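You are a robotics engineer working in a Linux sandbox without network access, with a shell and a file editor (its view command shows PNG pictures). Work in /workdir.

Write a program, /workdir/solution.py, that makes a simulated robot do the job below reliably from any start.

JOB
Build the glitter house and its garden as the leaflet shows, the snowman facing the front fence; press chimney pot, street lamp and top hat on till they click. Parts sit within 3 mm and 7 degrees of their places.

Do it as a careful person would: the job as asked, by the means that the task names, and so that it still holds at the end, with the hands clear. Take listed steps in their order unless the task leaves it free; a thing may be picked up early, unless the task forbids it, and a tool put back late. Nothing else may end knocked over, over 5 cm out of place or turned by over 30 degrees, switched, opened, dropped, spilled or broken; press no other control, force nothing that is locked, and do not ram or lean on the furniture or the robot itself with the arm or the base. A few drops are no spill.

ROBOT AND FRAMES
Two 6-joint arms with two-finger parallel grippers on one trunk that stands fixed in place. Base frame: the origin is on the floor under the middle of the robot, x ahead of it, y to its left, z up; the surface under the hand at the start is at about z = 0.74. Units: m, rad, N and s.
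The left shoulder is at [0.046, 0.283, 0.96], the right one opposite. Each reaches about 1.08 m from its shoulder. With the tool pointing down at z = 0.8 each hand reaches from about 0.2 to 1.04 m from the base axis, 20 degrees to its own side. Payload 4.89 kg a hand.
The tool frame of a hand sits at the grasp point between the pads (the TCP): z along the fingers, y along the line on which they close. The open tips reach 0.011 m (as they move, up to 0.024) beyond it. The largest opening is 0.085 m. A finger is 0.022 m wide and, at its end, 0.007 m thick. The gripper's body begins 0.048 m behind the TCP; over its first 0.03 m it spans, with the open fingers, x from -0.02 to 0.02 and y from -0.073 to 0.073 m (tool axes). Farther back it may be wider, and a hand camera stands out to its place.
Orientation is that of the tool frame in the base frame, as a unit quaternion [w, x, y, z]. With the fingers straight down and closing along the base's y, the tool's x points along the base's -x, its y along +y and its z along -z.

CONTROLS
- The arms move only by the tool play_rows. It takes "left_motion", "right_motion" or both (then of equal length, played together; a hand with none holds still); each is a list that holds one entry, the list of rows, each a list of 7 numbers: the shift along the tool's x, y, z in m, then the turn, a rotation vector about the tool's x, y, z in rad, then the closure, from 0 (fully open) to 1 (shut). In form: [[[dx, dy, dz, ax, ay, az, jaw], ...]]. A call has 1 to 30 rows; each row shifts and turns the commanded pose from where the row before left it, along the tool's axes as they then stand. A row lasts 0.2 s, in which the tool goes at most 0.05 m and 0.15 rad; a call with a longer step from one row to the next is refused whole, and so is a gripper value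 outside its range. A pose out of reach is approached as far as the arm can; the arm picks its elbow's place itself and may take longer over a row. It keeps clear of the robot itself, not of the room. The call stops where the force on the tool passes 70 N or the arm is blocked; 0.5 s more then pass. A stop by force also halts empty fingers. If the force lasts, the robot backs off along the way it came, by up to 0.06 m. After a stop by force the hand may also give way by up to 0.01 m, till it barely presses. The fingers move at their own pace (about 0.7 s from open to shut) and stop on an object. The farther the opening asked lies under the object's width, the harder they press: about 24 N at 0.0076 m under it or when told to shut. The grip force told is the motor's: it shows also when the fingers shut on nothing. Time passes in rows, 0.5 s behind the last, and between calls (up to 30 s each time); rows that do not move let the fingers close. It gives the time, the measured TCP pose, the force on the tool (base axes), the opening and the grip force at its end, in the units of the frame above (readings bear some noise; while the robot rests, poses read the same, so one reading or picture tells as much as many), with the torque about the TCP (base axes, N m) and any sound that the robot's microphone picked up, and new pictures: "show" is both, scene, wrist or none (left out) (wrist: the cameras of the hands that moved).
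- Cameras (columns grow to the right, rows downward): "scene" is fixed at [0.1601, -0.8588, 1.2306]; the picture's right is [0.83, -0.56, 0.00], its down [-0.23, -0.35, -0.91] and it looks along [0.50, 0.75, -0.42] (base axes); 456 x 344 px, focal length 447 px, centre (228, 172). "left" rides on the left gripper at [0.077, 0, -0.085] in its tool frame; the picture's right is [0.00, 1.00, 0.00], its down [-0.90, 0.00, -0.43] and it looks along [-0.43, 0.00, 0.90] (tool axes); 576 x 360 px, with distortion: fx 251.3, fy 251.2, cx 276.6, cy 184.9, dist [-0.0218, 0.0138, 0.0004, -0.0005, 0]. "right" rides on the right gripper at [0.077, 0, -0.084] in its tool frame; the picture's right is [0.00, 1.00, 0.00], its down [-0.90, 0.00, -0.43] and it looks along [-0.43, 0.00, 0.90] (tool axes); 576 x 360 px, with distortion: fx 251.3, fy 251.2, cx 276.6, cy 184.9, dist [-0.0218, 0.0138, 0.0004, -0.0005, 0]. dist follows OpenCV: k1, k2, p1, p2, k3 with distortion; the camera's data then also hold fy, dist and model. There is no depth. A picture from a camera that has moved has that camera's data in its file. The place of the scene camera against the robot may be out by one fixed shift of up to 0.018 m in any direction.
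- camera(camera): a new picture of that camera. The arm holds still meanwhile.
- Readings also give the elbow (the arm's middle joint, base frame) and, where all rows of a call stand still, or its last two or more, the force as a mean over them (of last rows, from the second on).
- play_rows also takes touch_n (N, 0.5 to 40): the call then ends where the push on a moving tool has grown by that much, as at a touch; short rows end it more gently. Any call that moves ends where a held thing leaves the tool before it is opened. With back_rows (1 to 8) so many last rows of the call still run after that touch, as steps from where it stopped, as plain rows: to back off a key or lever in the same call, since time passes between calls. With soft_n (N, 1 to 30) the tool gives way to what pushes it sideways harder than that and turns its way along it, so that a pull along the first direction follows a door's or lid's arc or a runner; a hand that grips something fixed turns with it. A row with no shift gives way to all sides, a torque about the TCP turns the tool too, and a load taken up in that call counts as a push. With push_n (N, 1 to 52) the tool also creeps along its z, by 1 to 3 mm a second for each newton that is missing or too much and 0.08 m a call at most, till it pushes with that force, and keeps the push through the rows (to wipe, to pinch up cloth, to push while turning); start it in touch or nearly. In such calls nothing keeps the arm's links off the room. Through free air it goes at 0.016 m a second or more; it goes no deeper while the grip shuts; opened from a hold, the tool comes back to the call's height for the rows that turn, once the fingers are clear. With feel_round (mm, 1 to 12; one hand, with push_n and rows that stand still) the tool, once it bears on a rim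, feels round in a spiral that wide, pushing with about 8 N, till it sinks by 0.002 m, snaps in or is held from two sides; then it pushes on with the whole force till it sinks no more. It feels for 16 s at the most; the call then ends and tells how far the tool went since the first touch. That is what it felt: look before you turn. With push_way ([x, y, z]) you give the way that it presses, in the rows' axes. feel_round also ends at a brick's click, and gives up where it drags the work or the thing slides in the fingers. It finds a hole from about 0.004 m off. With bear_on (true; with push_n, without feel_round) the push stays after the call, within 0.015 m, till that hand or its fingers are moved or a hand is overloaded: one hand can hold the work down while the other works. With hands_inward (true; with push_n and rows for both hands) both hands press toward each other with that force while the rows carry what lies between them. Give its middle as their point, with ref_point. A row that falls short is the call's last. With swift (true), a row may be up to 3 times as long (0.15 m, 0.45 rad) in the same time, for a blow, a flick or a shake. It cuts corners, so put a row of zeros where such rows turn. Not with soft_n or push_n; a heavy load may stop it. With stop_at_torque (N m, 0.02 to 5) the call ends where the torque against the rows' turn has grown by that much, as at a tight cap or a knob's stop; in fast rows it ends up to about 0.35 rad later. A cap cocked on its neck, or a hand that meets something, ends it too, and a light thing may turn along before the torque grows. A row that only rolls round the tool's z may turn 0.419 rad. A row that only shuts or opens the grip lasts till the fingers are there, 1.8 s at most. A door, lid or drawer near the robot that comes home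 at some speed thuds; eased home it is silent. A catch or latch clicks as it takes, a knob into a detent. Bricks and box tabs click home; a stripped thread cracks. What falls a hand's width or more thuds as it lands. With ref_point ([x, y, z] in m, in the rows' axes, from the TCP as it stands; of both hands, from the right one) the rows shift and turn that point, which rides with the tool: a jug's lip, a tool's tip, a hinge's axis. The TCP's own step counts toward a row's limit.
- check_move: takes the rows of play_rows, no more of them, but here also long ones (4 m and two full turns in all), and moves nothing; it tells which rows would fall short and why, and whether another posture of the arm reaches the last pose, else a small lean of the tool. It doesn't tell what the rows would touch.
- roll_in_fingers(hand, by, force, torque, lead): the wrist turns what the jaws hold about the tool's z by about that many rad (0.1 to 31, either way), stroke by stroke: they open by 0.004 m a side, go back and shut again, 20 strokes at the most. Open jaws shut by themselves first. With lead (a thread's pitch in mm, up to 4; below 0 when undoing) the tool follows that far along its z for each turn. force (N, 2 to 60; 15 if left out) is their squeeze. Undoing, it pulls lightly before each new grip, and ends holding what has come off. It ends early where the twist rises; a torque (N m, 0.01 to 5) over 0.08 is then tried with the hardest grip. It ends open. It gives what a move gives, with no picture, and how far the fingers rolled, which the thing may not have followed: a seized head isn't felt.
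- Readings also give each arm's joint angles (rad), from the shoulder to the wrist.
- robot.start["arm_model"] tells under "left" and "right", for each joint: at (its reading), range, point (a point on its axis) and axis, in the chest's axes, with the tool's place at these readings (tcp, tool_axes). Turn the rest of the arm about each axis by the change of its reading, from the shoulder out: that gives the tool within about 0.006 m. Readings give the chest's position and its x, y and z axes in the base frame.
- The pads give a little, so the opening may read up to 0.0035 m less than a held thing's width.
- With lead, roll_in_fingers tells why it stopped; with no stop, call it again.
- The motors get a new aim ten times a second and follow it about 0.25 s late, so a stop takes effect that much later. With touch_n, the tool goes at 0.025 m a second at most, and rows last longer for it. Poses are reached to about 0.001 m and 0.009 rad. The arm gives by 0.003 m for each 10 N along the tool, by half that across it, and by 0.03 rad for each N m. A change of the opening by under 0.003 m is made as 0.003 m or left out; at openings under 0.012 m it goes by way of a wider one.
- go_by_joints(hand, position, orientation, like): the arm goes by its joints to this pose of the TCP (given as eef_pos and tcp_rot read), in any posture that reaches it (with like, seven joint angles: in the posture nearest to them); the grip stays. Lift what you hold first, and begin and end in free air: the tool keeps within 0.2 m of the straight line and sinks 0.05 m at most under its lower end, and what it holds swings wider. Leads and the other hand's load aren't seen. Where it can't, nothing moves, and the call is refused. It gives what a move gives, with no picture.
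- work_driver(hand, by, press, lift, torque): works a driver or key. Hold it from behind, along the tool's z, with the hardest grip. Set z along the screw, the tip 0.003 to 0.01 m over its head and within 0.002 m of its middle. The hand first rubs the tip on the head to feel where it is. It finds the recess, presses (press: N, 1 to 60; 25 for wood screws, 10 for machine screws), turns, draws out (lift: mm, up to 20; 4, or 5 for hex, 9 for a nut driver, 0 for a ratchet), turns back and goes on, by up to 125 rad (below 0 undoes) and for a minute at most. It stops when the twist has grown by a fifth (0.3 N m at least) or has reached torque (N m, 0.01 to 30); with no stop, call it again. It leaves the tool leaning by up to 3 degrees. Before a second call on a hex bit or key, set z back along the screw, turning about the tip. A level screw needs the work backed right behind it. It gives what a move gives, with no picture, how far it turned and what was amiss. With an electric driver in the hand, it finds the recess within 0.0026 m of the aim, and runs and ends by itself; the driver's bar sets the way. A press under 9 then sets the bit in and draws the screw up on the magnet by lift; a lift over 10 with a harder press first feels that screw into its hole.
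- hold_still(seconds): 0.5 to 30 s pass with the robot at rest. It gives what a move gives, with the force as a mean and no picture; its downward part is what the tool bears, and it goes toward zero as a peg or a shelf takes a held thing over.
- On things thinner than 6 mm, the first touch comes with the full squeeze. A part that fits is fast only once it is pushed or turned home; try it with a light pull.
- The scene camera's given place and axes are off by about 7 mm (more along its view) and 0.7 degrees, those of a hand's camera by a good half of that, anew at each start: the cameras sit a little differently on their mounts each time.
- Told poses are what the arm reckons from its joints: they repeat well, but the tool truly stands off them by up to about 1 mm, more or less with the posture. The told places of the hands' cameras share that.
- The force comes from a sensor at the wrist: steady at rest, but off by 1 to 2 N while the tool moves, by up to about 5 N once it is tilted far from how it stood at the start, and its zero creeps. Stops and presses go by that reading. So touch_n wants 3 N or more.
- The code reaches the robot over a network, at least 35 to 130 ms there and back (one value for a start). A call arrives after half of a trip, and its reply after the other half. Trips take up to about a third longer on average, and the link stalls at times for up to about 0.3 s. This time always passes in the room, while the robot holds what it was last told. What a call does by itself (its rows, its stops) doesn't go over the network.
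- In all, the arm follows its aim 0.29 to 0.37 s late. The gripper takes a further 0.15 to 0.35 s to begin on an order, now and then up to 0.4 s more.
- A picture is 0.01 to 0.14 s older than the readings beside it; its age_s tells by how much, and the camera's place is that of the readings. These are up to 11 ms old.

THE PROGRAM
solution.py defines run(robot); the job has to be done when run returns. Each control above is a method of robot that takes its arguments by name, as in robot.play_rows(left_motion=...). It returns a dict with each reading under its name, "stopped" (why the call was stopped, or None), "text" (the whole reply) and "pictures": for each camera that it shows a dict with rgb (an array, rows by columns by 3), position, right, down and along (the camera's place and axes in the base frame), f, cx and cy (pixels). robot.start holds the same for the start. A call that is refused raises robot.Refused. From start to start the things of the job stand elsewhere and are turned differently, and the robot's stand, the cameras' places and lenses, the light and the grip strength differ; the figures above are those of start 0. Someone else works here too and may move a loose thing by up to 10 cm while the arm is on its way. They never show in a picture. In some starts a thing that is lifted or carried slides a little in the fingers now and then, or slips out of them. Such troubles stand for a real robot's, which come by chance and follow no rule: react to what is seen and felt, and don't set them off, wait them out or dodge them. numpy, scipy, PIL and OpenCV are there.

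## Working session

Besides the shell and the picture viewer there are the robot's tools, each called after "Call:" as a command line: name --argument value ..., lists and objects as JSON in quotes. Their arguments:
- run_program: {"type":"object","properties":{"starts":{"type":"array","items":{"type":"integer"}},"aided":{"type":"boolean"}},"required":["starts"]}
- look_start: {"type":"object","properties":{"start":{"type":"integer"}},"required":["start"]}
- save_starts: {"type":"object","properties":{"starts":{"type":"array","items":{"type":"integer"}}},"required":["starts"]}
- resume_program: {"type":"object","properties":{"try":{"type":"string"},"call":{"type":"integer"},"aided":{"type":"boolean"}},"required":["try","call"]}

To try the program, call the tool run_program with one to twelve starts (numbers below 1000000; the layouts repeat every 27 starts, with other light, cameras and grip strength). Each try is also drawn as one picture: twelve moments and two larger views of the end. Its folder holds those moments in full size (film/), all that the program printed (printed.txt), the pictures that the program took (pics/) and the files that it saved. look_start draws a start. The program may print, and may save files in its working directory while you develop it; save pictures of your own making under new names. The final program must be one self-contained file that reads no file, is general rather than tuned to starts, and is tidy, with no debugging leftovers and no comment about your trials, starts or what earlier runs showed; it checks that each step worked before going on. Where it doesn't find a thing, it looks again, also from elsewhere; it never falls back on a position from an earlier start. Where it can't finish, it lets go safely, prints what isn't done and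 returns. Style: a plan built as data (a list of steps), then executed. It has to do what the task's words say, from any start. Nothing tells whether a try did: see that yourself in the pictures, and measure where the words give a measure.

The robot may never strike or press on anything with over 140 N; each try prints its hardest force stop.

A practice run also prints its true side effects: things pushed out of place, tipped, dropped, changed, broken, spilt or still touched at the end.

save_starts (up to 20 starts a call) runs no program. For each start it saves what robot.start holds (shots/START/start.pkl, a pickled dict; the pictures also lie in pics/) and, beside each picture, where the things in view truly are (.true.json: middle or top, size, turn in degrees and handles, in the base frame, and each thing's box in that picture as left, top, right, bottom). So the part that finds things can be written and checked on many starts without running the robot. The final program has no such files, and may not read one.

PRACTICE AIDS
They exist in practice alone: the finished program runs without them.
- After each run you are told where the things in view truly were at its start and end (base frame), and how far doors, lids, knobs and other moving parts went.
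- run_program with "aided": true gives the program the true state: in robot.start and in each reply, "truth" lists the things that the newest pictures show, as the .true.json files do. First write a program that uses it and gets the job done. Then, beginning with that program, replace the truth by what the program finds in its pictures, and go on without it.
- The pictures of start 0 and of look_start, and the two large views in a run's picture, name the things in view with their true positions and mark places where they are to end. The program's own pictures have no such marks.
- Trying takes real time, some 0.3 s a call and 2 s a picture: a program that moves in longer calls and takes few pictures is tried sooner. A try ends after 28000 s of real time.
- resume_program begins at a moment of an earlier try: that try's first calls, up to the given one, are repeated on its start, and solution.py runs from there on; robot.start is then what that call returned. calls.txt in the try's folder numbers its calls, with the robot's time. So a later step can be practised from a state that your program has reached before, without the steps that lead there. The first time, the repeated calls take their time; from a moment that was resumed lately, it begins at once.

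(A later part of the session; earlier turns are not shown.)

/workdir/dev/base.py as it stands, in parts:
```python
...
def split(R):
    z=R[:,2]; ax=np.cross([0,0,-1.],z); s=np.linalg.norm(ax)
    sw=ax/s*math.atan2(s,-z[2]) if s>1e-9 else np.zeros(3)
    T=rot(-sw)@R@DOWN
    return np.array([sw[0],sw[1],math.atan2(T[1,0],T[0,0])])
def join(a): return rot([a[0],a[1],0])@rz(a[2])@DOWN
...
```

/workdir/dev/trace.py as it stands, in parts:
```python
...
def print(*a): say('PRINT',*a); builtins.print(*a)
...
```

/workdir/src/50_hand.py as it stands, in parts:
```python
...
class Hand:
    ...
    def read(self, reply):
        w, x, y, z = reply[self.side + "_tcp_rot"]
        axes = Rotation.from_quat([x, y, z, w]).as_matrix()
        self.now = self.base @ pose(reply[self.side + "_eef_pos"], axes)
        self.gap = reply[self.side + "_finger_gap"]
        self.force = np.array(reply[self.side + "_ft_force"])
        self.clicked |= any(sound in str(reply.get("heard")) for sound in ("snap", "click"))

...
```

Call:
run_program --starts '[17,20,21,22,23,24,25,26,7,10]' --aided true

```text
start 17: the program ran to its end; ended at 3175 s after 1257 calls; force stops 1, the hardest at 70 N; side effects: none; picture: runs/028_start17/film.png
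truly, at the start (base frame, m): side wall middle [0.686, 0.255, 0.778], turned -90.0 degrees; side wall middle [0.616, 0.255, 0.778], turned -90.0 degrees; back gable middle [0.686, 0.162, 0.798], turned -90.0 degrees; door gable middle [0.616, 0.162, 0.798], turned -90.0 degrees; garden gate middle [0.546, 0.162, 0.772], turned -90.0 degrees; picket fence middle [0.546, 0.255, 0.769], turned -90.0 degrees; picket fence middle [0.546, 0.34, 0.769], turned -90.0 degrees; picket fence middle [0.616, 0.34, 0.769], turned -90.0 degrees; picket fence middle [0.686, 0.34, 0.769], turned -90.0 degrees; small glitter tree middle [0.564, -0.455, 0.762], turned 8.0 degrees; small glitter tree middle [0.488, -0.171, 0.777], turned 133.0 degrees; tall glitter tree middle [0.617, -0.446, 0.783], turned -107.0 degrees; battery tea light middle [0.574, -0.263, 0.769], turned -89.0 degrees; glitter roof middle [0.658, -0.272, 0.788], turned -90.0 degrees; snowman middle [0.551, -0.31, 0.778], turned -90.0 degrees; chimney pot middle [0.692, -0.414, 0.757], turned -94.0 degrees
truly, at the end (base frame, m): side wall middle [0.652, -0.045, 0.782], turned 0.0 degrees; back gable middle [0.682, -0.01, 0.802], turned -90.0 degrees; door gable middle [0.622, -0.01, 0.802], turned -90.0 degrees; garden gate middle [0.548, -0.01, 0.776], turned 90.0 degrees; picket fence middle [0.548, -0.123, 0.773], turned -90.0 degrees; picket fence middle [0.548, 0.044, 0.773], turned 90.0 degrees; picket fence middle [0.517, -0.335, 0.757], turned -91.0 degrees; picket fence middle [0.584, -0.167, 0.773], turned -180.0 degrees; small glitter tree middle [0.609, 0.056, 0.781], turned 30.0 degrees; small glitter tree middle [0.676, -0.15, 0.781], turned 174.0 degrees; tall glitter tree middle [0.676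, -0.09, 0.787], turned -90.0 degrees; glitter roof middle [0.653, -0.01, 0.842], turned -90.0 degrees; snowman middle [0.608, -0.116, 0.782], turned -91.0 degrees; street lamp middle [0.584, -0.054, 0.799], turned -128.0 degrees; top hat middle [0.608, -0.116, 0.813], turned -128.0 degrees; card offcut middle [0.525, 0.64, 0.741], turned -125.0 degrees
FAILED middle fence
Not done: middle fence

start 20: the program ran to its end; ended at 3732 s after 1467 calls; force stops 0; side effects: none; picture: runs/028_start20/film.png
truly, at the start (base frame, m): side wall middle [0.686, 0.355, 0.778], turned -90.0 degrees; side wall middle [0.616, 0.355, 0.778], turned -90.0 degrees; back gable middle [0.686, 0.262, 0.798], turned -90.0 degrees; door gable middle [0.616, 0.262, 0.798], turned -90.0 degrees; garden gate middle [0.546, 0.262, 0.772], turned -90.0 degrees; picket fence middle [0.546, 0.355, 0.769], turned -90.0 degrees; picket fence middle [0.546, 0.44, 0.769], turned -90.0 degrees; picket fence middle [0.616, 0.44, 0.769], turned -90.0 degrees; picket fence middle [0.686, 0.44, 0.769], turned -90.0 degrees; small glitter tree middle [0.484, -0.102, 0.777], turned 96.0 degrees; small glitter tree middle [0.504, -0.31, 0.777], turned 18.0 degrees; tall glitter tree middle [0.494, -0.244, 0.783], turned -15.0 degrees; battery tea light middle [0.551, -0.142, 0.769], turned -90.0 degrees; glitter roof middle [0.658, -0.172, 0.788], turned -90.0 degrees; snowman middle [0.551, -0.21, 0.778], turned -90.0 degrees; chimney pot middle [0.724, -0.372, 0.748], turned 77.0 degrees
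truly, at the end (base frame, m): side wall middle [0.651, 0.056, 0.782], turned 0.0 degrees; back gable middle [0.68, 0.091, 0.802], turned -90.0 degrees; door gable middle [0.621, 0.09, 0.802], turned -90.0 degrees; garden gate middle [0.547, 0.09, 0.776], turned -90.0 degrees; picket fence middle [0.547, -0.023, 0.773], turned -90.0 degrees; picket fence middle [0.547, 0.144, 0.773], turned 90.0 degrees; picket fence middle [0.509, -0.235, 0.756], turned 90.0 degrees; picket fence middle [0.583, -0.067, 0.773], turned 180.0 degrees; small glitter tree middle [0.606, 0.156, 0.781], turned 61.0 degrees; small glitter tree middle [0.675, -0.05, 0.781], turned 61.0 degrees; tall glitter tree middle [0.675, 0.01, 0.787], turned 73.0 degrees; glitter roof middle [0.652, 0.09, 0.842], turned 90.0 degrees; snowman middle [0.607, -0.016, 0.782], turned -89.0 degrees; chimney pot middle [0.652, 0.09, 0.882], turned 106.0 degrees; street lamp middle [0.583, 0.046, 0.799], turned 106.0 degrees; top hat middle [0.607, -0.016, 0.813], turned 113.0 degrees
FAILED middle fence
Not done: middle fence

start 21: the program ran to its end; ended at 6147 s after 1714 calls; force stops 0; side effects: none; picture: runs/028_start21/film.png
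truly, at the start (base frame, m): side wall middle [0.636, 0.305, 0.778], turned -90.0 degrees; side wall middle [0.566, 0.305, 0.778], turned -90.0 degrees; back gable middle [0.636, 0.212, 0.798], turned -90.0 degrees; door gable middle [0.566, 0.212, 0.798], turned -90.0 degrees; garden gate middle [0.496, 0.212, 0.772], turned -90.0 degrees; picket fence middle [0.496, 0.305, 0.769], turned -90.0 degrees; picket fence middle [0.496, 0.39, 0.769], turned -90.0 degrees; picket fence middle [0.566, 0.39, 0.769], turned -90.0 degrees; picket fence middle [0.636, 0.39, 0.769], turned -90.0 degrees; small glitter tree middle [0.623, -0.409, 0.777], turned 25.0 degrees; small glitter tree middle [0.43, -0.264, 0.777], turned -18.0 degrees; tall glitter tree middle [0.548, -0.401, 0.783], turned 8.0 degrees; battery tea light middle [0.479, -0.166, 0.769], turned 73.0 degrees; glitter roof middle [0.608, -0.222, 0.788], turned -90.0 degrees; snowman middle [0.501, -0.26, 0.778], turned -90.0 degrees; chimney pot middle [0.432, -0.365, 0.757], turned -30.0 degrees
truly, at the end (base frame, m): side wall middle [0.602, 0.005, 0.782], turned 179.0 degrees; side wall middle [0.601, 0.074, 0.782], turned 0.0 degrees; back gable middle [0.632, 0.04, 0.802], turned -90.0 degrees; door gable middle [0.572, 0.04, 0.802], turned -90.0 degrees; garden gate middle [0.498, 0.04, 0.776], turned 90.0 degrees; picket fence middle [0.497, -0.014, 0.773], turned -90.0 degrees; picket fence middle [0.498, 0.094, 0.773], turned 89.0 degrees; picket fence middle [0.498, -0.073, 0.773], turned -90.0 degrees; picket fence middle [0.554, 0.271, 0.778], turned 124.0 degrees; small glitter tree middle [0.625, -0.1, 0.781], turned 75.0 degrees; small glitter tree middle [0.558, 0.106, 0.781],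 turned -29.0 degrees; tall glitter tree middle [0.626, -0.04, 0.787], turned 3.0 degrees; glitter roof middle [0.602, 0.04, 0.842], turned -90.0 degrees; snowman middle [0.557, -0.066, 0.782], turned -92.0 degrees; chimney pot middle [0.602, 0.04, 0.882], turned -25.0 degrees; street lamp middle [0.534, -0.004, 0.799], turned -169.0 degrees
FAILED side fence
Not done: side fence

start 22: the program ran to its end; ended at 5368 s after 1675 calls; force stops 0; side effects: none; picture: runs/028_start22/film.png
truly, at the start (base frame, m): side wall middle [0.636, 0.205, 0.778], turned -90.0 degrees; side wall middle [0.566, 0.205, 0.778], turned -90.0 degrees; back gable middle [0.636, 0.112, 0.798], turned -90.0 degrees; door gable middle [0.566, 0.112, 0.798], turned -90.0 degrees; garden gate middle [0.496, 0.112, 0.772], turned -90.0 degrees; picket fence middle [0.496, 0.205, 0.769], turned -90.0 degrees; picket fence middle [0.496, 0.29, 0.769], turned -90.0 degrees; picket fence middle [0.566, 0.29, 0.769], turned -90.0 degrees; picket fence middle [0.636, 0.29, 0.769], turned -90.0 degrees; small glitter tree middle [0.504, -0.506, 0.762], turned 4.0 degrees; small glitter tree middle [0.446, -0.517, 0.777], turned 67.0 degrees; tall glitter tree middle [0.527, -0.528, 0.783], turned 24.0 degrees; battery tea light middle [0.485, -0.279, 0.769], turned 158.0 degrees; glitter roof middle [0.608, -0.322, 0.788], turned -90.0 degrees; snowman middle [0.501, -0.36, 0.778], turned -90.0 degrees; chimney pot middle [0.46, -0.373, 0.757], turned 117.0 degrees
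truly, at the end (base frame, m): side wall middle [0.601, -0.095, 0.782], turned 0.0 degrees; side wall middle [0.601, -0.027, 0.782], turned 0.0 degrees; back gable middle [0.631, -0.061, 0.802], turned -90.0 degrees; door gable middle [0.571, -0.061, 0.802], turned 90.0 degrees; garden gate middle [0.497, -0.06, 0.776], turned -90.0 degrees; picket fence middle [0.497, -0.173, 0.773], turned -90.0 degrees; picket fence middle [0.497, -0.115, 0.773], turned 90.0 degrees; picket fence middle [0.497, -0.006, 0.773], turned 90.0 degrees; picket fence middle [0.581, 0.261, 0.778], turned 114.0 degrees; small glitter tree middle [0.557, 0.005, 0.781], turned -132.0 degrees; small glitter tree middle [0.625, -0.201, 0.781], turned 120.0 degrees; tall glitter tree middle [0.625, -0.141, 0.787], turned 145.0 degrees; glitter roof middle [0.601, -0.061, 0.842], turned 90.0 degrees; snowman middle [0.557, -0.167, 0.782], turned -91.0 degrees; chimney pot middle [0.601, -0.061, 0.882], turned 127.0 degrees; street lamp middle [0.533, -0.105, 0.799], turned -153.0 degrees
FAILED side fence
Not done: side fence

start 23: the program ran to its end; ended at 3867 s after 1692 calls; force stops 1, the hardest at 85 N; side effects: house tree0 on the floor; picture: runs/028_start23/film.png
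truly, at the start (base frame, m): side wall middle [0.736, 0.205, 0.778], turned -90.0 degrees; side wall middle [0.666, 0.205, 0.778], turned -90.0 degrees; back gable middle [0.736, 0.112, 0.798], turned -90.0 degrees; door gable middle [0.666, 0.112, 0.798], turned -90.0 degrees; garden gate middle [0.596, 0.112, 0.772], turned -90.0 degrees; picket fence middle [0.596, 0.205, 0.769], turned -90.0 degrees; picket fence middle [0.596, 0.29, 0.769], turned -90.0 degrees; picket fence middle [0.666, 0.29, 0.769], turned -90.0 degrees; picket fence middle [0.736, 0.29, 0.769], turned -90.0 degrees; small glitter tree middle [0.555, -0.539, 0.768], turned -137.0 degrees; small glitter tree middle [0.539, -0.469, 0.777], turned -120.0 degrees; tall glitter tree middle [0.736, -0.43, 0.783], turned -90.0 degrees; battery tea light middle [0.619, -0.301, 0.769], turned -130.0 degrees; glitter roof middle [0.724, -0.329, 0.788], turned 1.0 degrees; snowman middle [0.594, -0.394, 0.778], turned 52.0 degrees; chimney pot middle [0.551, -0.361, 0.757], turned 144.0 degrees
truly, at the end (base frame, m): side wall middle [0.699, -0.075, 0.784], turned 179.0 degrees; back gable middle [0.73, -0.06, 0.802], turned -90.0 degrees; door gable middle [0.669, -0.06, 0.802], turned -90.0 degrees; garden gate middle [0.596, -0.061, 0.776], turned -90.0 degrees; picket fence middle [0.596, -0.173, 0.779], turned -90.0 degrees; picket fence middle [0.595, -0.007, 0.773], turned -90.0 degrees; picket fence middle [0.557, -0.501, 0.751], turned 30.0 degrees; picket fence middle [0.632, -0.218, 0.773], turned 180.0 degrees; small glitter tree middle [0.373, -0.427, 0.014], turned 60.0 degrees; small glitter tree middle [0.723, -0.201, 0.781], turned -78.0 degrees; tall glitter tree middle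 [0.723, -0.14, 0.787], turned -7.0 degrees; glitter roof middle [0.7, -0.06, 0.842], turned 90.0 degrees; snowman middle [0.656, -0.167, 0.782], turned -90.0 degrees; chimney pot middle [0.7, -0.06, 0.882], turned 146.0 degrees; street lamp middle [0.632, -0.105, 0.799], turned -107.0 degrees; top hat middle [0.656, -0.167, 0.813], turned 50.0 degrees
FAILED left tree
FAILED middle fence
Not done: left tree, middle fence

start 24: the program ran to its end; ended at 3601 s after 1479 calls; force stops 0; side effects: house snowman on the floor; picture: runs/028_start24/film.png
truly, at the start (base frame, m): side wall middle [0.686, 0.355, 0.778], turned -90.0 degrees; side wall middle [0.616, 0.355, 0.778], turned -90.0 degrees; back gable middle [0.686, 0.262, 0.798], turned -90.0 degrees; door gable middle [0.616, 0.262, 0.798], turned -90.0 degrees; garden gate middle [0.546, 0.262, 0.772], turned -90.0 degrees; picket fence middle [0.546, 0.355, 0.769], turned -90.0 degrees; picket fence middle [0.546, 0.44, 0.769], turned -90.0 degrees; picket fence middle [0.616, 0.44, 0.769], turned -90.0 degrees; picket fence middle [0.686, 0.44, 0.769], turned -90.0 degrees; small glitter tree middle [0.616, -0.28, 0.777], turned -90.0 degrees; small glitter tree middle [0.595, -0.343, 0.777], turned -179.0 degrees; tall glitter tree middle [0.686, -0.28, 0.783], turned -90.0 degrees; battery tea light middle [0.566, -0.158, 0.769], turned 106.0 degrees; glitter roof middle [0.658, -0.172, 0.788], turned -90.0 degrees; snowman middle [0.551, -0.21, 0.778], turned -90.0 degrees; chimney pot middle [0.5, -0.265, 0.757], turned 116.0 degrees
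truly, at the end (base frame, m): side wall middle [0.654, 0.126, 0.788], turned -1.0 degrees; side wall middle [0.651, 0.054, 0.782], turned 0.0 degrees; back gable middle [0.717, 0.129, 0.774], turned -7.0 degrees; door gable middle [0.636, 0.106, 0.814], turned -59.0 degrees; garden gate middle [0.547, 0.09, 0.776], turned 90.0 degrees; picket fence middle [0.547, -0.023, 0.773], turned 90.0 degrees; picket fence middle [0.547, 0.036, 0.773], turned 90.0 degrees; picket fence middle [0.547, 0.144, 0.773], turned -89.0 degrees; picket fence middle [0.583, -0.067, 0.773], turned 0.0 degrees; small glitter tree middle [0.607, 0.156, 0.781], turned -153.0 degrees; small glitter tree middle [0.675, -0.05, 0.781], turned -136.0 degrees; tall glitter tree middle [0.675, 0.01, 0.787], turned -2.0 degrees; glitter roof middle [0.669, 0.194, 0.789], turned -91.0 degrees; snowman middle [0.235, 0.032, 0.013], turned 135.0 degrees; chimney pot middle [0.669, 0.229, 0.769], turned -171.0 degrees; street lamp middle [0.583, 0.046, 0.799], turned 152.0 degrees
FAILED snowman
Not done: snowman, top hat

start 25: the program ran to its end; ended at 3120 s after 1163 calls; force stops 0; side effects: none; picture: runs/028_start25/film.png
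truly, at the start (base frame, m): side wall middle [0.686, 0.355, 0.778], turned -90.0 degrees; side wall middle [0.616, 0.355, 0.778], turned -90.0 degrees; back gable middle [0.686, 0.262, 0.798], turned -90.0 degrees; door gable middle [0.616, 0.262, 0.798], turned -90.0 degrees; garden gate middle [0.546, 0.262, 0.772], turned -90.0 degrees; picket fence middle [0.546, 0.355, 0.769], turned -90.0 degrees; picket fence middle [0.546, 0.44, 0.769], turned -90.0 degrees; picket fence middle [0.616, 0.44, 0.769], turned -90.0 degrees; picket fence middle [0.686, 0.44, 0.769], turned -90.0 degrees; small glitter tree middle [0.482, -0.357, 0.777], turned -179.0 degrees; small glitter tree middle [0.638, -0.369, 0.777], turned 120.0 degrees; tall glitter tree middle [0.686, -0.28, 0.783], turned -90.0 degrees; battery tea light middle [0.551, -0.142, 0.769], turned -90.0 degrees; glitter roof middle [0.658, -0.172, 0.788], turned -90.0 degrees; snowman middle [0.555, -0.228, 0.778], turned -1.0 degrees; chimney pot middle [0.649, -0.322, 0.757], turned -173.0 degrees
truly, at the end (base frame, m): side wall middle [0.652, 0.055, 0.782], turned 0.0 degrees; back gable middle [0.682, 0.09, 0.802], turned -90.0 degrees; door gable middle [0.622, 0.09, 0.802], turned -90.0 degrees; garden gate middle [0.548, 0.09, 0.776], turned -90.0 degrees; picket fence middle [0.548, -0.023, 0.773], turned -90.0 degrees; picket fence middle [0.548, 0.036, 0.773], turned -90.0 degrees; picket fence middle [0.548, 0.144, 0.773], turned 90.0 degrees; picket fence middle [0.583, -0.067, 0.773], turned 180.0 degrees; small glitter tree middle [0.675, -0.05, 0.781], turned -136.0 degrees; small glitter tree middle [0.608, 0.156, 0.781], turned 45.0 degrees; tall glitter tree middle [0.675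, 0.01, 0.787], turned 0.0 degrees; glitter roof middle [0.652, 0.09, 0.842], turned 90.0 degrees; snowman middle [0.608, -0.016, 0.782], turned -92.0 degrees; chimney pot middle [0.652, 0.09, 0.882], turned 154.0 degrees; street lamp middle [0.584, 0.046, 0.799], turned 71.0 degrees; top hat middle [0.608, -0.016, 0.813], turned 119.0 degrees
The house and its garden are built.

start 26: the program ran to its end; ended at 2897 s after 1200 calls; force stops 0; side effects: none; picture: runs/028_start26/film.png
truly, at the start (base frame, m): side wall middle [0.636, 0.255, 0.778], turned -90.0 degrees; side wall middle [0.566, 0.255, 0.778], turned -90.0 degrees; back gable middle [0.636, 0.162, 0.798], turned -90.0 degrees; door gable middle [0.566, 0.162, 0.798], turned -90.0 degrees; garden gate middle [0.496, 0.162, 0.772], turned -90.0 degrees; picket fence middle [0.496, 0.255, 0.769], turned -90.0 degrees; picket fence middle [0.496, 0.34, 0.769], turned -90.0 degrees; picket fence middle [0.566, 0.34, 0.769], turned -90.0 degrees; picket fence middle [0.636, 0.34, 0.769], turned -90.0 degrees; small glitter tree middle [0.621, -0.431, 0.777], turned -45.0 degrees; small glitter tree middle [0.499, -0.38, 0.777], turned -90.0 degrees; tall glitter tree middle [0.431, -0.474, 0.783], turned -51.0 degrees; battery tea light middle [0.524, -0.254, 0.769], turned 165.0 degrees; glitter roof middle [0.608, -0.272, 0.788], turned -90.0 degrees; snowman middle [0.499, -0.331, 0.778], turned 134.0 degrees; chimney pot middle [0.452, -0.34, 0.757], turned 25.0 degrees
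truly, at the end (base frame, m): side wall middle [0.602, -0.045, 0.782], turned 0.0 degrees; side wall middle [0.602, 0.024, 0.782], turned 0.0 degrees; back gable middle [0.632, -0.01, 0.802], turned -90.0 degrees; door gable middle [0.572, -0.01, 0.802], turned -90.0 degrees; garden gate middle [0.498, -0.01, 0.776], turned -90.0 degrees; picket fence middle [0.497, -0.123, 0.773], turned 89.0 degrees; picket fence middle [0.498, -0.064, 0.773], turned 90.0 degrees; picket fence middle [0.498, 0.044, 0.773], turned 90.0 degrees; picket fence middle [0.534, -0.167, 0.773], turned 180.0 degrees; small glitter tree middle [0.625, -0.151, 0.781], turned -2.0 degrees; small glitter tree middle [0.558, 0.056, 0.781], turned 166.0 degrees; tall glitter tree middle [0.625, -0.09, 0.787], turned 44.0 degrees; glitter roof middle [0.602, -0.01, 0.842], turned 90.0 degrees; snowman middle [0.558, -0.116, 0.782], turned -91.0 degrees; chimney pot middle [0.602, -0.01, 0.883], turned -3.0 degrees; street lamp middle [0.534, -0.054, 0.799], turned -176.0 degrees
FAILED chimney pot
Not done: chimney pot

start 7: the program ran to its end; ended at 4880 s after 1872 calls; force stops 0; side effects: none; picture: runs/028_start7/film.png
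truly, at the start (base frame, m): side wall middle [0.686, 0.205, 0.778], turned -90.0 degrees; side wall middle [0.616, 0.205, 0.778], turned -90.0 degrees; back gable middle [0.686, 0.112, 0.798], turned -90.0 degrees; door gable middle [0.616, 0.112, 0.798], turned -90.0 degrees; garden gate middle [0.546, 0.112, 0.772], turned -90.0 degrees; picket fence middle [0.546, 0.205, 0.769], turned -90.0 degrees; picket fence middle [0.546, 0.29, 0.769], turned -90.0 degrees; picket fence middle [0.616, 0.29, 0.769], turned -90.0 degrees; picket fence middle [0.686, 0.29, 0.769], turned -90.0 degrees; small glitter tree middle [0.498, -0.338, 0.777], turned -15.0 degrees; small glitter tree middle [0.482, -0.489, 0.777], turned 0.0 degrees; tall glitter tree middle [0.686, -0.43, 0.783], turned -90.0 degrees; battery tea light middle [0.551, -0.292, 0.769], turned -90.0 degrees; glitter roof middle [0.658, -0.322, 0.788], turned -90.0 degrees; snowman middle [0.557, -0.346, 0.778], turned -177.0 degrees; chimney pot middle [0.517, -0.438, 0.757], turned -117.0 degrees
truly, at the end (base frame, m): side wall middle [0.651, -0.095, 0.782], turned 0.0 degrees; side wall middle [0.651, -0.026, 0.782], turned -180.0 degrees; back gable middle [0.681, -0.061, 0.802], turned -90.0 degrees; door gable middle [0.518, 0.146, 0.774], turned -113.0 degrees; garden gate middle [0.547, 0.111, 0.772], turned -90.0 degrees; picket fence middle [0.547, -0.174, 0.773], turned 90.0 degrees; picket fence middle [0.547, -0.115, 0.773], turned -90.0 degrees; picket fence middle [0.547, -0.007, 0.773], turned 91.0 degrees; picket fence middle [0.584, -0.218, 0.773], turned -180.0 degrees; small glitter tree middle [0.607, 0.005, 0.781], turned -44.0 degrees; small glitter tree middle [0.675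, -0.201, 0.781], turned 49.0 degrees; tall glitter tree middle [0.675, -0.14, 0.787], turned -155.0 degrees; battery tea light middle [0.65, -0.061, 0.773], turned -46.0 degrees; glitter roof middle [0.658, -0.322, 0.788], turned -90.0 degrees; snowman middle [0.607, -0.166, 0.782], turned -90.0 degrees; chimney pot middle [0.517, -0.438, 0.757], turned -117.0 degrees
FAILED door gable
FAILED gate
Not done: door gable, roof, chimney pot, gate

start 10: the program ran to its end; ended at 3871 s after 1261 calls; force stops 0; side effects: none; picture: runs/028_start10/film.png
truly, at the start (base frame, m): side wall middle [0.636, 0.355, 0.778], turned -90.0 degrees; side wall middle [0.566, 0.355, 0.778], turned -90.0 degrees; back gable middle [0.636, 0.262, 0.798], turned -90.0 degrees; door gable middle [0.566, 0.262, 0.798], turned -90.0 degrees; garden gate middle [0.496, 0.262, 0.772], turned -90.0 degrees; picket fence middle [0.496, 0.355, 0.769], turned -90.0 degrees; picket fence middle [0.496, 0.44, 0.769], turned -90.0 degrees; picket fence middle [0.566, 0.44, 0.769], turned -90.0 degrees; picket fence middle [0.636, 0.44, 0.769], turned -90.0 degrees; small glitter tree middle [0.438, -0.216, 0.777], turned -57.0 degrees; small glitter tree middle [0.43, -0.278, 0.777], turned -76.0 degrees; tall glitter tree middle [0.637, -0.356, 0.783], turned -96.0 degrees; battery tea light middle [0.452, -0.118, 0.769], turned 177.0 degrees; glitter roof middle [0.608, -0.172, 0.788], turned -90.0 degrees; snowman middle [0.503, -0.244, 0.778], turned -107.0 degrees; chimney pot middle [0.442, -0.374, 0.757], turned -90.0 degrees
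truly, at the end (base frame, m): side wall middle [0.601, 0.055, 0.782], turned 0.0 degrees; back gable middle [0.631, 0.09, 0.802], turned -90.0 degrees; door gable middle [0.571, 0.089, 0.802], turned -90.0 degrees; garden gate middle [0.497, 0.09, 0.776], turned -90.0 degrees; picket fence middle [0.497, -0.024, 0.773], turned -90.0 degrees; picket fence middle [0.496, 0.035, 0.773], turned -90.0 degrees; picket fence middle [0.497, 0.143, 0.773], turned 90.0 degrees; picket fence middle [0.685, 0.426, 0.752], turned -90.0 degrees; small glitter tree middle [0.557, 0.155, 0.781], turned -132.0 degrees; small glitter tree middle [0.625, -0.051, 0.781], turned -123.0 degrees; tall glitter tree middle [0.625, 0.009, 0.787], turned -8.0 degrees; glitter roof middle [0.602, 0.089, 0.842], turned 90.0 degrees; snowman middle [0.557, -0.016, 0.782], turned -89.0 degrees; chimney pot middle [0.602, 0.089, 0.882], turned -90.0 degrees; street lamp middle [0.533, 0.045, 0.799], turned -156.0 degrees; top hat middle [0.557, -0.016, 0.813], turned 17.0 degrees
FAILED side fence
Not done: side fence
```

```bash
cd /workdir/dev; cat > steps.py <<'E'
# per-step table for slip runs: steps.py RUN
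import sys,glob,re,collections
tot=collections.defaultdict(lambda:[0,0,0])
for r in sorted(glob.glob(f'/workdir/runs/{sys.argv[1]}*/'),key=lambda r:int(r[:-1].split('start')[1])):
    L=open(r+'log.txt').read(); o=[]
    for part in L.split('== STEP ')[1:]:
        name=part.split('\n')[0]; c=lambda w:len(re.findall(w,part))
        slip=c('SLIP ')+0; p=c('PRINT '+name); 
        tot[name][0]+=slip; tot[name][1]+=c('FAILED'); 
        if p>slip+0 or c('FAILED') or c('] move ')>2+slip or c('] search')>3: o.append('%s:%s%dP%dm%ds%s'%(name,'S'*slip,p,c('] move '),c('] search'),' FAIL' if c('FAILED') else ''))
    print(r.split('/')[-2],L.strip().split('\n')[-1][-12:],' | '.join(o))
print({k:v[:2] for k,v in tot.items()})
E
./py steps.py 028; cat > show.py <<'E'
# show.py run "step" [max lines] [skip]: condensed log of one step
import sys,re
L=open(f'/workdir/runs/{sys.argv[1]}/log.txt').read(); n=int(sys.argv[3]) if len(sys.argv)>3 else 30; k=int(sys.argv[4]) if len(sys.argv)>4 else 0
out=[]
for part in L.split('== STEP ')[1:]:
    if part.startswith(sys.argv[2]):
        for l in part.split('\n')[1:-1]:
            l=re.sub(r'^\[(\d+) \d+ \d+\]',r'\1',l).replace(sys.argv[2]+' ','').replace(sys.argv[2]+':',''); l=re.sub(r' +',' ',l).replace('[ ','[')
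            l=l.replace('stopped stopped in row','stop').replace('; the commanded pose is now the measured one','')
            if 'it sank' not in l: out.append(l[:135])
print('\n'.join(out[k:k+n]),'\n(%d lines)'%len(out))
E
./py show.py 028_start17 "middle fence" 32; ./py show.py 028_start20 "middle fence" 16
```

```text
028_start7 ] END 297 MB left wall:S4P6m7s | door gable:12P0m75s FAIL | gate:12P9m19s FAIL
028_start10 ] END 284 MB right wall:1P2m1s | middle fence:1P2m1s | side fence:12P2m34s FAIL
028_start17 ] END 296 MB tea light:1P2m1s | middle fence:S9P5m11s FAIL | left fence:0P1m6s
028_start20 ] END 303 MB gate:S2P4m2s | middle fence:S8P9m14s FAIL | side fence:1P2m1s
028_start21 ] END 306 MB tea light:S2P2m2s | left wall:1P2m1s | gate:1P2m1s | side fence:S12P1m82s FAIL
028_start22 ] END 301 MB door gable:S2P4m1s | street lamp:S2P3m1s | side fence:S12P1m71s FAIL
028_start23 ] END 315 MB right wall:S4P4m6s | left tree:S12P1m46s FAIL | street lamp:S2P3m1s | gate:1P2m1s | middle fence:S3P12m4s FAIL
028_start24 ] END 315 MB street lamp:1P2m0s | snowman:S12P3m60s FAIL
028_start25 ] END 304 MB left fence:S4P2m20s
028_start26 ] END 281 MB roof:0P0m8s | roof:0P0m4s | roof:0P0m4s | roof:0P0m4s | roof:0P0m4s | roof:0P0m4s | roof:0P0m4s | roof:0P0m4s | roof:0P0m4s | roof:0P0m4s | roof:0P0m4s FAIL
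{'tea light': [5, 0], 'right wall': [7, 0], 'left wall': [7, 0], 'door gable': [5, 1], 'back gable': [4, 0], 'tall tree': [3, 0], 'back tree': [3, 0], 'left tree': [5, 1], 'street lamp': [6, 0], 'snowman': [5, 1], 'top hat': [3, 0], 'gate': [3, 1], 'right fence': [4, 0], 'middle fence': [5, 3], 'left fence': [7, 0], 'side fence': [3, 3], 'roof': [5, 1], 'chimney pot': [4, 0]}
844 close v199 0.43 [5.8 380.6 -13. ] t0 y0 err [1.1 0.2 0.1] tilt 0.0/0.0 yaw 0.1
846 move 0.6 take 0.2 lean 20 open 23 leave 0.2 lean 20 open 21 to [-64. -24. -9.] t0 y-0
853 picked gap 4.8 f 35
857 SLIP [-38.7 118. 110.4] t175 y-156 
858 MOVEFAIL [18.2 119.9 -6.3] 50.45969782272553 [-0.8 1.4 0. ] [-64. -42.5 120. ] t160 y-90
858 PRINT the part left the left hand
866 search v203 1.13 [-34.9 144.9 -10.4] t64 y-91
871 close v206 1.03 [-34.8 144.4 -10.5] t62 y-90 err [2.3 -0.4 -0.6] tilt 62.0/62.0 yaw -12.1
873 move 6.2 take 1.1 lean 7 open 62 leave 0.3 lean 30 open 72 to [-111.6 -424.7 -8. ] t90 y163
879 picked gap 56.1 f 22
885 touch [-0.7 -0.1 -3.1] [-0.5 0. 0.4]
893 close v210 1.06 [-110.2 -425.1 -10.5] t90 y-30 err [2.2 0. 1.4] tilt 90.0/90.0 yaw -89.8
895 move 4.0 take 0.5 lean 40 open 68 leave 0.4 lean 50 open 72 to [-65. 202. -13.] t0 y0
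903 picked gap 56.1 f 23
909 touch [-0.2 -0.3 11.6] [-1. 0.7 -0.9]
910 push 8 [-0.4 -0.3 11.3] [-3. 2.8 9.3]
911 push 10 feel_round [1.3 0.7 9.6] [-2.8 -3.7 6.3]
916 touch [1.7 1.5 9.8] [-0.7 1.1 -1.3]
917 push 8 [1.7 1.5 9.6] [-2.6 2. 8.5]
918 push 10 feel_round [1.6 -0.3 7.9] [0.2 4.1 4.6]
923 touch [-1.6 -0.8 7.7] [-0.9 0. -0.3]
924 push 8 [-1.6 -0.9 7.5] [-0.7 0.5 8.8]
925 push 10 feel_round [-4.5 -8.1 6.4] [0.3 -4.8 5.3]
940 close v216 1.04 [-70.3 195.6 9.3] t120 y-0 err [1.8 0.4 0.5] tilt 120.2/120.0 yaw 2.8
948 move 0.9 take 0.2 lean 20 open 68 leave 0.2 lean 10 open 72 to [-121.3 -294. -8. ] t90 y0
954 picked gap 56.1 f 22
960 touch [-0.1 -0.4 6.6] [-1.1 1. 0. ]
969 close v220 1.18 [-117.2 -294.8 -8.6] t81 y-35 err [2.3 0.1 1.3] tilt 80.8/81.0 yaw -35.1
971 move 2.2 take 0.4 lean 22 open 68 leave 0.5 lean 60 open 72 to [-65. 202. -13.] t0 y180
977 picked gap 56.1 f 22
983 touch [0.5 -0.2 11.7] [-0.7 1.2 -1.1]
984 push 8 [0.3 -0.2 11.4] [-2.3 1.8 7.7] 
(69 lines)
967 close v236 0.47 [4.1 381.4 -13. ] t0 y0 err [-1.1 -0.3 0.3] tilt 0.0/0.0 yaw -0.1
969 move 0.6 take 0.2 lean 20 open 23 leave 0.2 lean 20 open 21 to [-64. -24. -9.] t0 y180
976 picked gap 4.8 f 27
980 SLIP [-54.3 17.5 109.9] t160 y90 
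981 MOVEFAIL [-0.2 1. -0.1] 0.1324055477331646 [1.9 1.6 1.3] [-64. -40.4 113.8] t160 y90
981 PRINT the part left the left hand
989 search v240 0.81 [-40.1 93.6 3.1] t90 y112
994 close v243 0.63 [-40.2 93.6 2.5] t90 y112 err [-1.4 -0.4 0.6] tilt 90.0/90.0 yaw 89.4
996 move 0.9 take 0.3 lean 0 open 74 leave 0.1 lean 0 open 72 to [-121.3 -408. -8. ] t90 y0
1005 picked gap 55.9 f 26
1011 touch [0.3 0. -3.5] [2.1 0.9 1.1]
1020 close v247 1.08 [-122.4 -407.7 -10.4] t90 y90 err [-1.1 0.5 1.6] tilt 90.0/90.0 yaw 89.8
1022 move 0.7 take 0.1 lean 0 open 74 leave 0.1 lean 0 open 72 to [-121.3 -294. -8. ] t90 y117
1028 stop 1 (left hand): the held thing left the tool
1029 PRINT the fingers closed to 48 mm
1037 close v251 1.02 [-122.7 -404.9 -10.5] t90 y89 err [-1.4 -0.7 1.6] tilt 90.0/90.0 yaw 89.4 
(89 lines)
```

```bash
cd /workdir/dev && echo "--21"; ./py show.py 028_start21 "side fence" 14; echo "--22"; ./py show.py 028_start22 "side fence" 12; echo "--10"; ./py show.py 028_start10 "side fence" 22;  echo "--7"; ./py show.py 028_start7 "left wall" 60 | grep -v -E "touch|push|free" | cut -c1-120; ./py show.py 028_start7 "door gable" 8
```

```text
--21
964 close v245 0.54 [76.1 379.7 -13. ] t0 y-0 err [0.9 0.7 0.3] tilt 0.0/0.0 yaw 0.1
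966 move 0.3 take 0.1 lean 10 open 23 leave 0.1 lean 10 open 21 to [-28. -127. -9.] t0 y-90
972 picked gap 4.7 f 36
974 heard thud
976 SLIP [28.5 156.3 190.5] t173 y130 
977 MOVEFAIL [41.2 198. -3.6] 35.12668858763702 [0.1 0.2 1. ] [-31.1 -127. 196.1] t170 y180
977 PRINT the part left the left hand
985 search v248 0.30 [-15.7 280.8 16.5] t96 y31
990 close v252 NONE
990 search v248 0.18 [-26.4 -5.5 -1.3] t90 y180
995 close v254 NONE
1004 search v256 0.21 [-5.8 16.3 8.2] t36 y180
1008 close v260 NONE
1008 search v256 0.15 [-47.6 -52. 11.4] t40 y5 
(177 lines)
--22
1060 close v230 0.61 [74.2 380. -13. ] t0 y-0 err [0.9 -1.5 0.6] tilt 0.0/0.0 yaw -0.2
1062 move 0.3 take 0.1 lean 10 open 23 leave 0.1 lean 10 open 21 to [-28. -127. -9.] t0 y-90
1069 touch [-0. 0.6 -4.1] [-2.8 -0.6 4.3]
1071 picked gap 4.9 f 21
1073 heard thud
1075 SLIP [39. 213.3 187.9] t173 y120 
1076 MOVEFAIL [53.3 255.5 -4.8] 45.0072087250069 [-1.2 1.2 -1.2] [-31. -127. 194.7] t170 y180
1076 PRINT the part left the left hand
1082 search v233 0.53 [119.2 377.7 -11.9] t49 y162
1087 close v236 NONE
1087 PRINT it is not where it was last seen
1097 search v238 0.37 [108.7 88.8 15.1] t90 y-177 
(154 lines)
--10
858 close v211 0.60 [74. 380.1 -13. ] t0 y-0 err [-1. -0.2 -0.2] tilt 0.0/0.0 yaw -0.2
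860 move 0.3 take 0.1 lean 10 open 23 leave 0.1 lean 10 open 21 to [-28. -127. -9.] t0 y-90
867 picked gap 4.8 f 41
869 heard thud
869 stop 4 (left hand): the held thing left the tool
870 MOVEFAIL [87.2 418.7 -9.3] 74.91235068541471 [0. 0.4 0. ] [-31.1 -127. 188.3] t170 y180
870 PRINT the part left the left hand
878 search v214 0.29 [-135.9 363.8 -7.2] t13 y2
884 close v218 NONE
884 search v214 0.24 [-133.6 343.2 -13. ] t0 y1
899 close v224 NONE
905 search v226 0.29 [-112.7 326.2 15. ] t90 y172
910 close v229 NONE
910 search v226 0.00 None
916 search v231 0.29 [107. -177. 10.2] t104 y-5
921 close v234 NONE
921 search v231 0.25 [-77.2 -100.7 -4.2] t40 y-180
926 close v236 NONE
932 search v238 0.41 [116.9 -160.9 20.2] t103 y107
942 close v243 NONE
942 search v238 0.41 [116.9 -160.9 20.2] t103 y107
957 close v249 NONE 
(89 lines)
--7
220 close v71 0.56 [4.8 295.1 -13. ] t0 y0 err [0.1 -1.6 0.2] tilt 0.0/0.0 yaw -0.1
222 move 0.3 take 0.1 lean 0 open 23 leave 0.1 lean 0 open 21 to [40. 64.5 -9. ] t0 y90
229 picked gap 4.9 f 34
231 heard thud
233 SLIP [25.2 163.4 162.9] t180 y141 
234 MOVEFAIL [-7.7 49.9 -2.2] 19.558820065546673 [0.4 0.6 0.4] [40.5 64.5 167.2] t180 y180
234 PRINT the part left the left hand
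242 search v75 0.43 [34.3 213.7 -2.8] t33 y179
247 close v78 0.76 [36.2 214.4 3.2] t41 y166 err [-1.2 -0.7 0.2] tilt 41.3/41.0 yaw -16.1
252 close v80 0.75 [36.1 214.3 3.2] t42 y166 err [-1.4 -0.9 0.1] tilt 41.6/41.0 yaw -16.3
257 close v82 door gable 0.52 [4.9 202.8 -13. ] t0 y0 err [3. -0.9 -0.3] tilt 0.0/4.0 yaw -0.1
259 move 0.5 take 0.1 lean 10 open 23 leave 0.1 lean 10 open 21 to [5. 295. -13.] t0 y-0
265 picked gap 4.9 f 34
313 PRINT it found no way in
327 search v86 door gable 0.29 [167.5 346.1 -0.1] t35 y-162
332 close v90 door gable NONE
332 search v86 door gable 0.23 [173.3 318.7 -1.8] t61 y119
337 close v92 door gable NONE
343 search v94 door gable 0.40 [199.8 391.5 -0.5] t90 y-134
348 close v97 door gable NONE
348 search v94 door gable 0.26 [205. 411.3 -13.6] t72 y174
353 close v99 door gable NONE
355 text ['left hand out of reach, approached as far as the arm can: row 13 (row 13: joint 3 at its end (1 is at the sho
356 text ['left hand out of reach, approached as far as the arm can: row 1 (row 1: joint 3 at its end (1 is at the shoul
357 text ['left hand out of reach, approached as far as the arm can: row 1 (row 1: joint 3 at its end (1 is at the shoul
357 MOVEFAIL [2.2 16. -5.1] 1.618884387671124 [-0.2 0.6 0.3] [40.3 -35.6 317.9] t165 y5
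364 search v101 door gable 0.28 [-25.1 223.2 -21. ] t31 y-113
369 close v104 door gable 0.50 [-1.6 203.8 2.3] t63 y179 err [-0.7 -1. -0.3] tilt 62.7/63.0 yaw 0.0
379 close v108 0.59 [36.4 212.9 1.4] t90 y-96 err [-1.4 -1.7 2.5] tilt 90.0/90.0 yaw -89.4
381 move 1.2 take 0.5 lean 5 open 62 leave 0.2 lean 0 open 70 to [-135. -104. -8.] t90 y117
389 PRINT the fingers closed to 47 mm
401 search v112 0.15 [4.9 202. -13. ] t0 y0
416 close v120 0.72 [36.1 206.5 -1.1] t90 y82 err [-1.5 -1.2 0.1] tilt 90.0/90.0 yaw 89.8
421 close v122 0.72 [36.2 206.7 -1.1] t90 y82 err [-1.4 -1. 0.1] tilt 90.0/90.0 yaw 89.8
423 move 1.0 take 0.2 lean 0 open 66 leave 0.2 lean 0 open 70 to [-135. -104. -8.] t90 y0
430 PRINT the fingers closed to 46 mm
439 close v126 0.73 [36. 206.2 -1.2] t90 y82 err [-1.6 -1.4 -0. ] tilt 90.0/90.0 yaw 89.6
441 move 0.9 take 0.2 lean 0 open 66 leave 0.2 lean 0 open 70 to [-135. -104. -8.] t90 y117
(70 lines)
495 close v136 NONE
495 PRINT it is not where it was last seen
505 search v139 0.35 [204.2 386.5 -2.2] t91 y-12
512 close v143 NONE
512 search v139 0.27 [207.7 390.9 -18.4] t62 y173
517 close v145 NONE
518 text ['left hand out of reach, approached as far as the arm can: row 3 (row 3: joint 3 at its end (1 is at the shoulder); short by 
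519 text ['left hand out of reach, approached as far as the arm can: row 2 (row 2: joint 3 at its end (1 is at the shoulder); short by  
(164 lines)
```

```bash
cd /workdir/dev && echo "--23"; ./py show.py 028_start23 "left tree" 9;  ./py show.py 028_start23 "right wall" 90 | grep -v -E "search|NONE" | cut -c1-110 | head -40; echo "--24"; ./py show.py 028_start24 "snowman" 26 | cut -c1-120; echo "--26"; ./py show.py 028_start26 "chimney pot" 20 | cut -c1-120
```

```text
--23
599 close v137 0.75 [-104.9 -448.7 -21.8] t0 y2 err [-1.5 -0.2 -0.6] tilt 0.0/0.0
601 move 1.0 take 0.1 lean 0 open 51 leave 0.1 lean 0 open 49 to [-4. 96. -9.] t0 y-60
607 picked gap 32.4 f 20
609 heard thud
611 SLIP [-76.8 -274.1 120.5] t180 y163 
612 MOVEFAIL [-52.8 -290.6 -26.9] 32.73489337882281 [0.5 -0.3 0.9] [-8.8 104. 156.3] t180 y120
612 PRINT the part left the right hand
622 search v141 0.10 None
629 search v145 0.00 None 
(67 lines)
116 close v38 0.60 [74.9 294.7 -13. ] t0 y0 err [-1. -1.9 0.7] tilt 0.0/0.0 yaw -0.1
118 move 0.3 take 0.1 lean 0 open 23 leave 0.1 lean 0 open 21 to [40. -4.5 -9. ] t0 y90
125 picked gap 4.7 f 33
129 SLIP [40.2 -4.5 168.1] t180 y180 
130 MOVEFAIL [0.2 -0.3 -1. ] 0.2449832528751076 [-0.1 0.6 -0.2] [40.2 -4.5 168.1] t180 y180
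130 PRINT the part left the left hand
143 close v45 0.54 [40.5 -14.3 2. ] t53 y74 err [-1.6 -0.6 0.2] tilt 52.9/127.0 yaw -0.1
145 move 0.8 take 0.3 lean 33 open 72 leave 0.2 lean 20 open 70 to [40. -4.5 -9. ] t0 y-90
152 picked gap 54.0 f 26
158 touch [0.1 -1. 8.4] [0.4 2.5 1.1]
159 push 8 [0.3 -1.1 8.3] [0. 2.9 8.2]
160 push 10 feel_round [3.3 -0.4 8.3] [-0.2 5.8 7.6]
165 touch [1.7 1.4 8.5] [-0.1 3. 1.3]
166 push 8 [1.9 1.3 8.4] [0. 3.9 7.3]
167 push 10 feel_round [2.2 4.2 8.2] [-2.7 1.4 8.7]
172 touch [-0.8 -1.8 8.1] [-0.3 2.6 1.1]
173 push 8 [-0.7 -2. 8.1] [-1.8 3.8 9.5]
174 push 10 feel_round [2.6 -1.9 7.9] [-0.5 5.7 6.7]
182 touch [-0.2 -0.6 0.2] [-1.8 -5. -0.5]
183 PRINT it found no way in
191 close v49 0.55 [39.2 -14.7 2. ] t53 y-106 err [-0.7 -0.9 0. ] tilt 53.3/126.0 yaw -0.4
193 move 0.9 take 0.2 lean 13 open 72 leave 0.3 lean 40 open 70 to [40. -4.5 -9. ] t0 y-90
200 picked gap 54.0 f 28
206 touch [0.3 -0.1 9.1] [-0.9 -5.5 -0.4]
207 push 8 [0.4 -0.1 8.8] [-3.2 -5. 6.9]
208 push 10 feel_round [0.4 3.1 8.6] [-4.2 -8.2 7.1]
213 touch [1.6 1.6 8.8] [-1.5 -5.7 0. ]
214 push 8 [1.6 1.7 8.6] [-3.2 -5.5 7. ]
215 push 10 feel_round [5. 1.6 8.6] [-3. -3. 7.1]
220 touch [-1.8 -1.7 8.6] [-1.3 -5.9 0.2]
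221 push 8 [-1.7 -1.8 8.6] [-3.3 -5.6 7.6]
222 push 10 feel_round [1.5 -1. 8.4] [-1.9 -4.2 7.9]
230 touch [0.5 0.7 0.2] [-1. -2.1 -0.3]
231 PRINT it found no way in
257 PRINT it is not where it was last seen
273 close v69 0.59 [36.8 -22.1 -4.2] t53 y74 err [-3.3 -8.3 -6.1] tilt 53.1/126.0 yaw 0.0
275 move 0.9 take 0.2 lean 13 open 72 leave 0.3 lean 40 open 70 to [40. -4.5 -9. ] t0 y90
282 picked gap 54.0 f 27
288 touch [0.3 0. -1.9] [-1.2 -6.1 -0.3]
295 close v72 0.58 [39.7 -4.9 -9. ] t0 y90 err [-0.8 -0.4 -9.3] tilt 0.0/180.0 yaw -0.1 
--24
660 close v131 0.55 [-60.3 -269.9 -13. ] t0 y1 err [-0.2 -0.1 0.8] tilt 0.0/0.0 yaw 0.8
662 move 0.4 take 0.1 lean 0 open 44 leave 0.1 lean 0 open 42 to [-4. -76. -9.] t0 y-0
668 picked gap 25.8 f 19
671 SLIP [-60.3 -269.9 48.5] t180 y161 
672 MOVEFAIL [0.3 -0.7 -0.3] 0.2762543257824646 [-1.9 -0.4 -0.6] [-60.3 -269.9 48.5] t180 y161
672 PRINT the part left the right hand
682 search v135 0.21 [122.9 -195.2 -9. ] t90 y87
687 close v139 NONE
687 search v135 0.20 [109.4 -222.9 -9. ] t90 y133
692 close v141 NONE
699 search v143 0.27 [69.5 -134.3 4.7] t59 y-20
704 close v146 NONE
704 search v143 0.24 [69.5 -135.8 8.9] t90 y-90
709 close v148 NONE
715 search v150 0.25 [181.1 -222.1 8.9] t61 y-141
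720 close v153 NONE
720 search v150 0.19 [130.6 103.4 -9. ] t90 y175
738 close v159 NONE
740 search v161 0.26 [115.6 193.6 3.4] t33 y20
744 close v162 NONE
744 search v161 0.26 [97.3 249.7 1. ] t35 y-19
748 close v164 NONE
748 PRINT it is not where it was last seen
756 search v167 0.26 [-18.7 375.9 9. ] t90 y-89
760 close v169 NONE
760 search v167 0.25 [136.3 135.3 10.1] t66 y-105 
(152 lines)
--26
325 close v82 0.64 [-108.7 -300.3 -12.7] t0 y80 err [0.5 -0.5 0.2] tilt 0.0/0.0
327 move 0.6 take 0.1 lean 0 open 33 leave 0.2 lean 0 open 31 to [40.7 30.4 111. ] t0 y0
335 picked gap 14.7 f 32
340 SLIP [40.8 30.4 177.4] t180 y180 
341 MOVEFAIL [0.6 0. -0.3] 0.2855669407510467 [-0.8 0.8 0.9] [40.8 30.4 177.4] t180 y180
341 PRINT the part left the right hand 
(6 lines)
```

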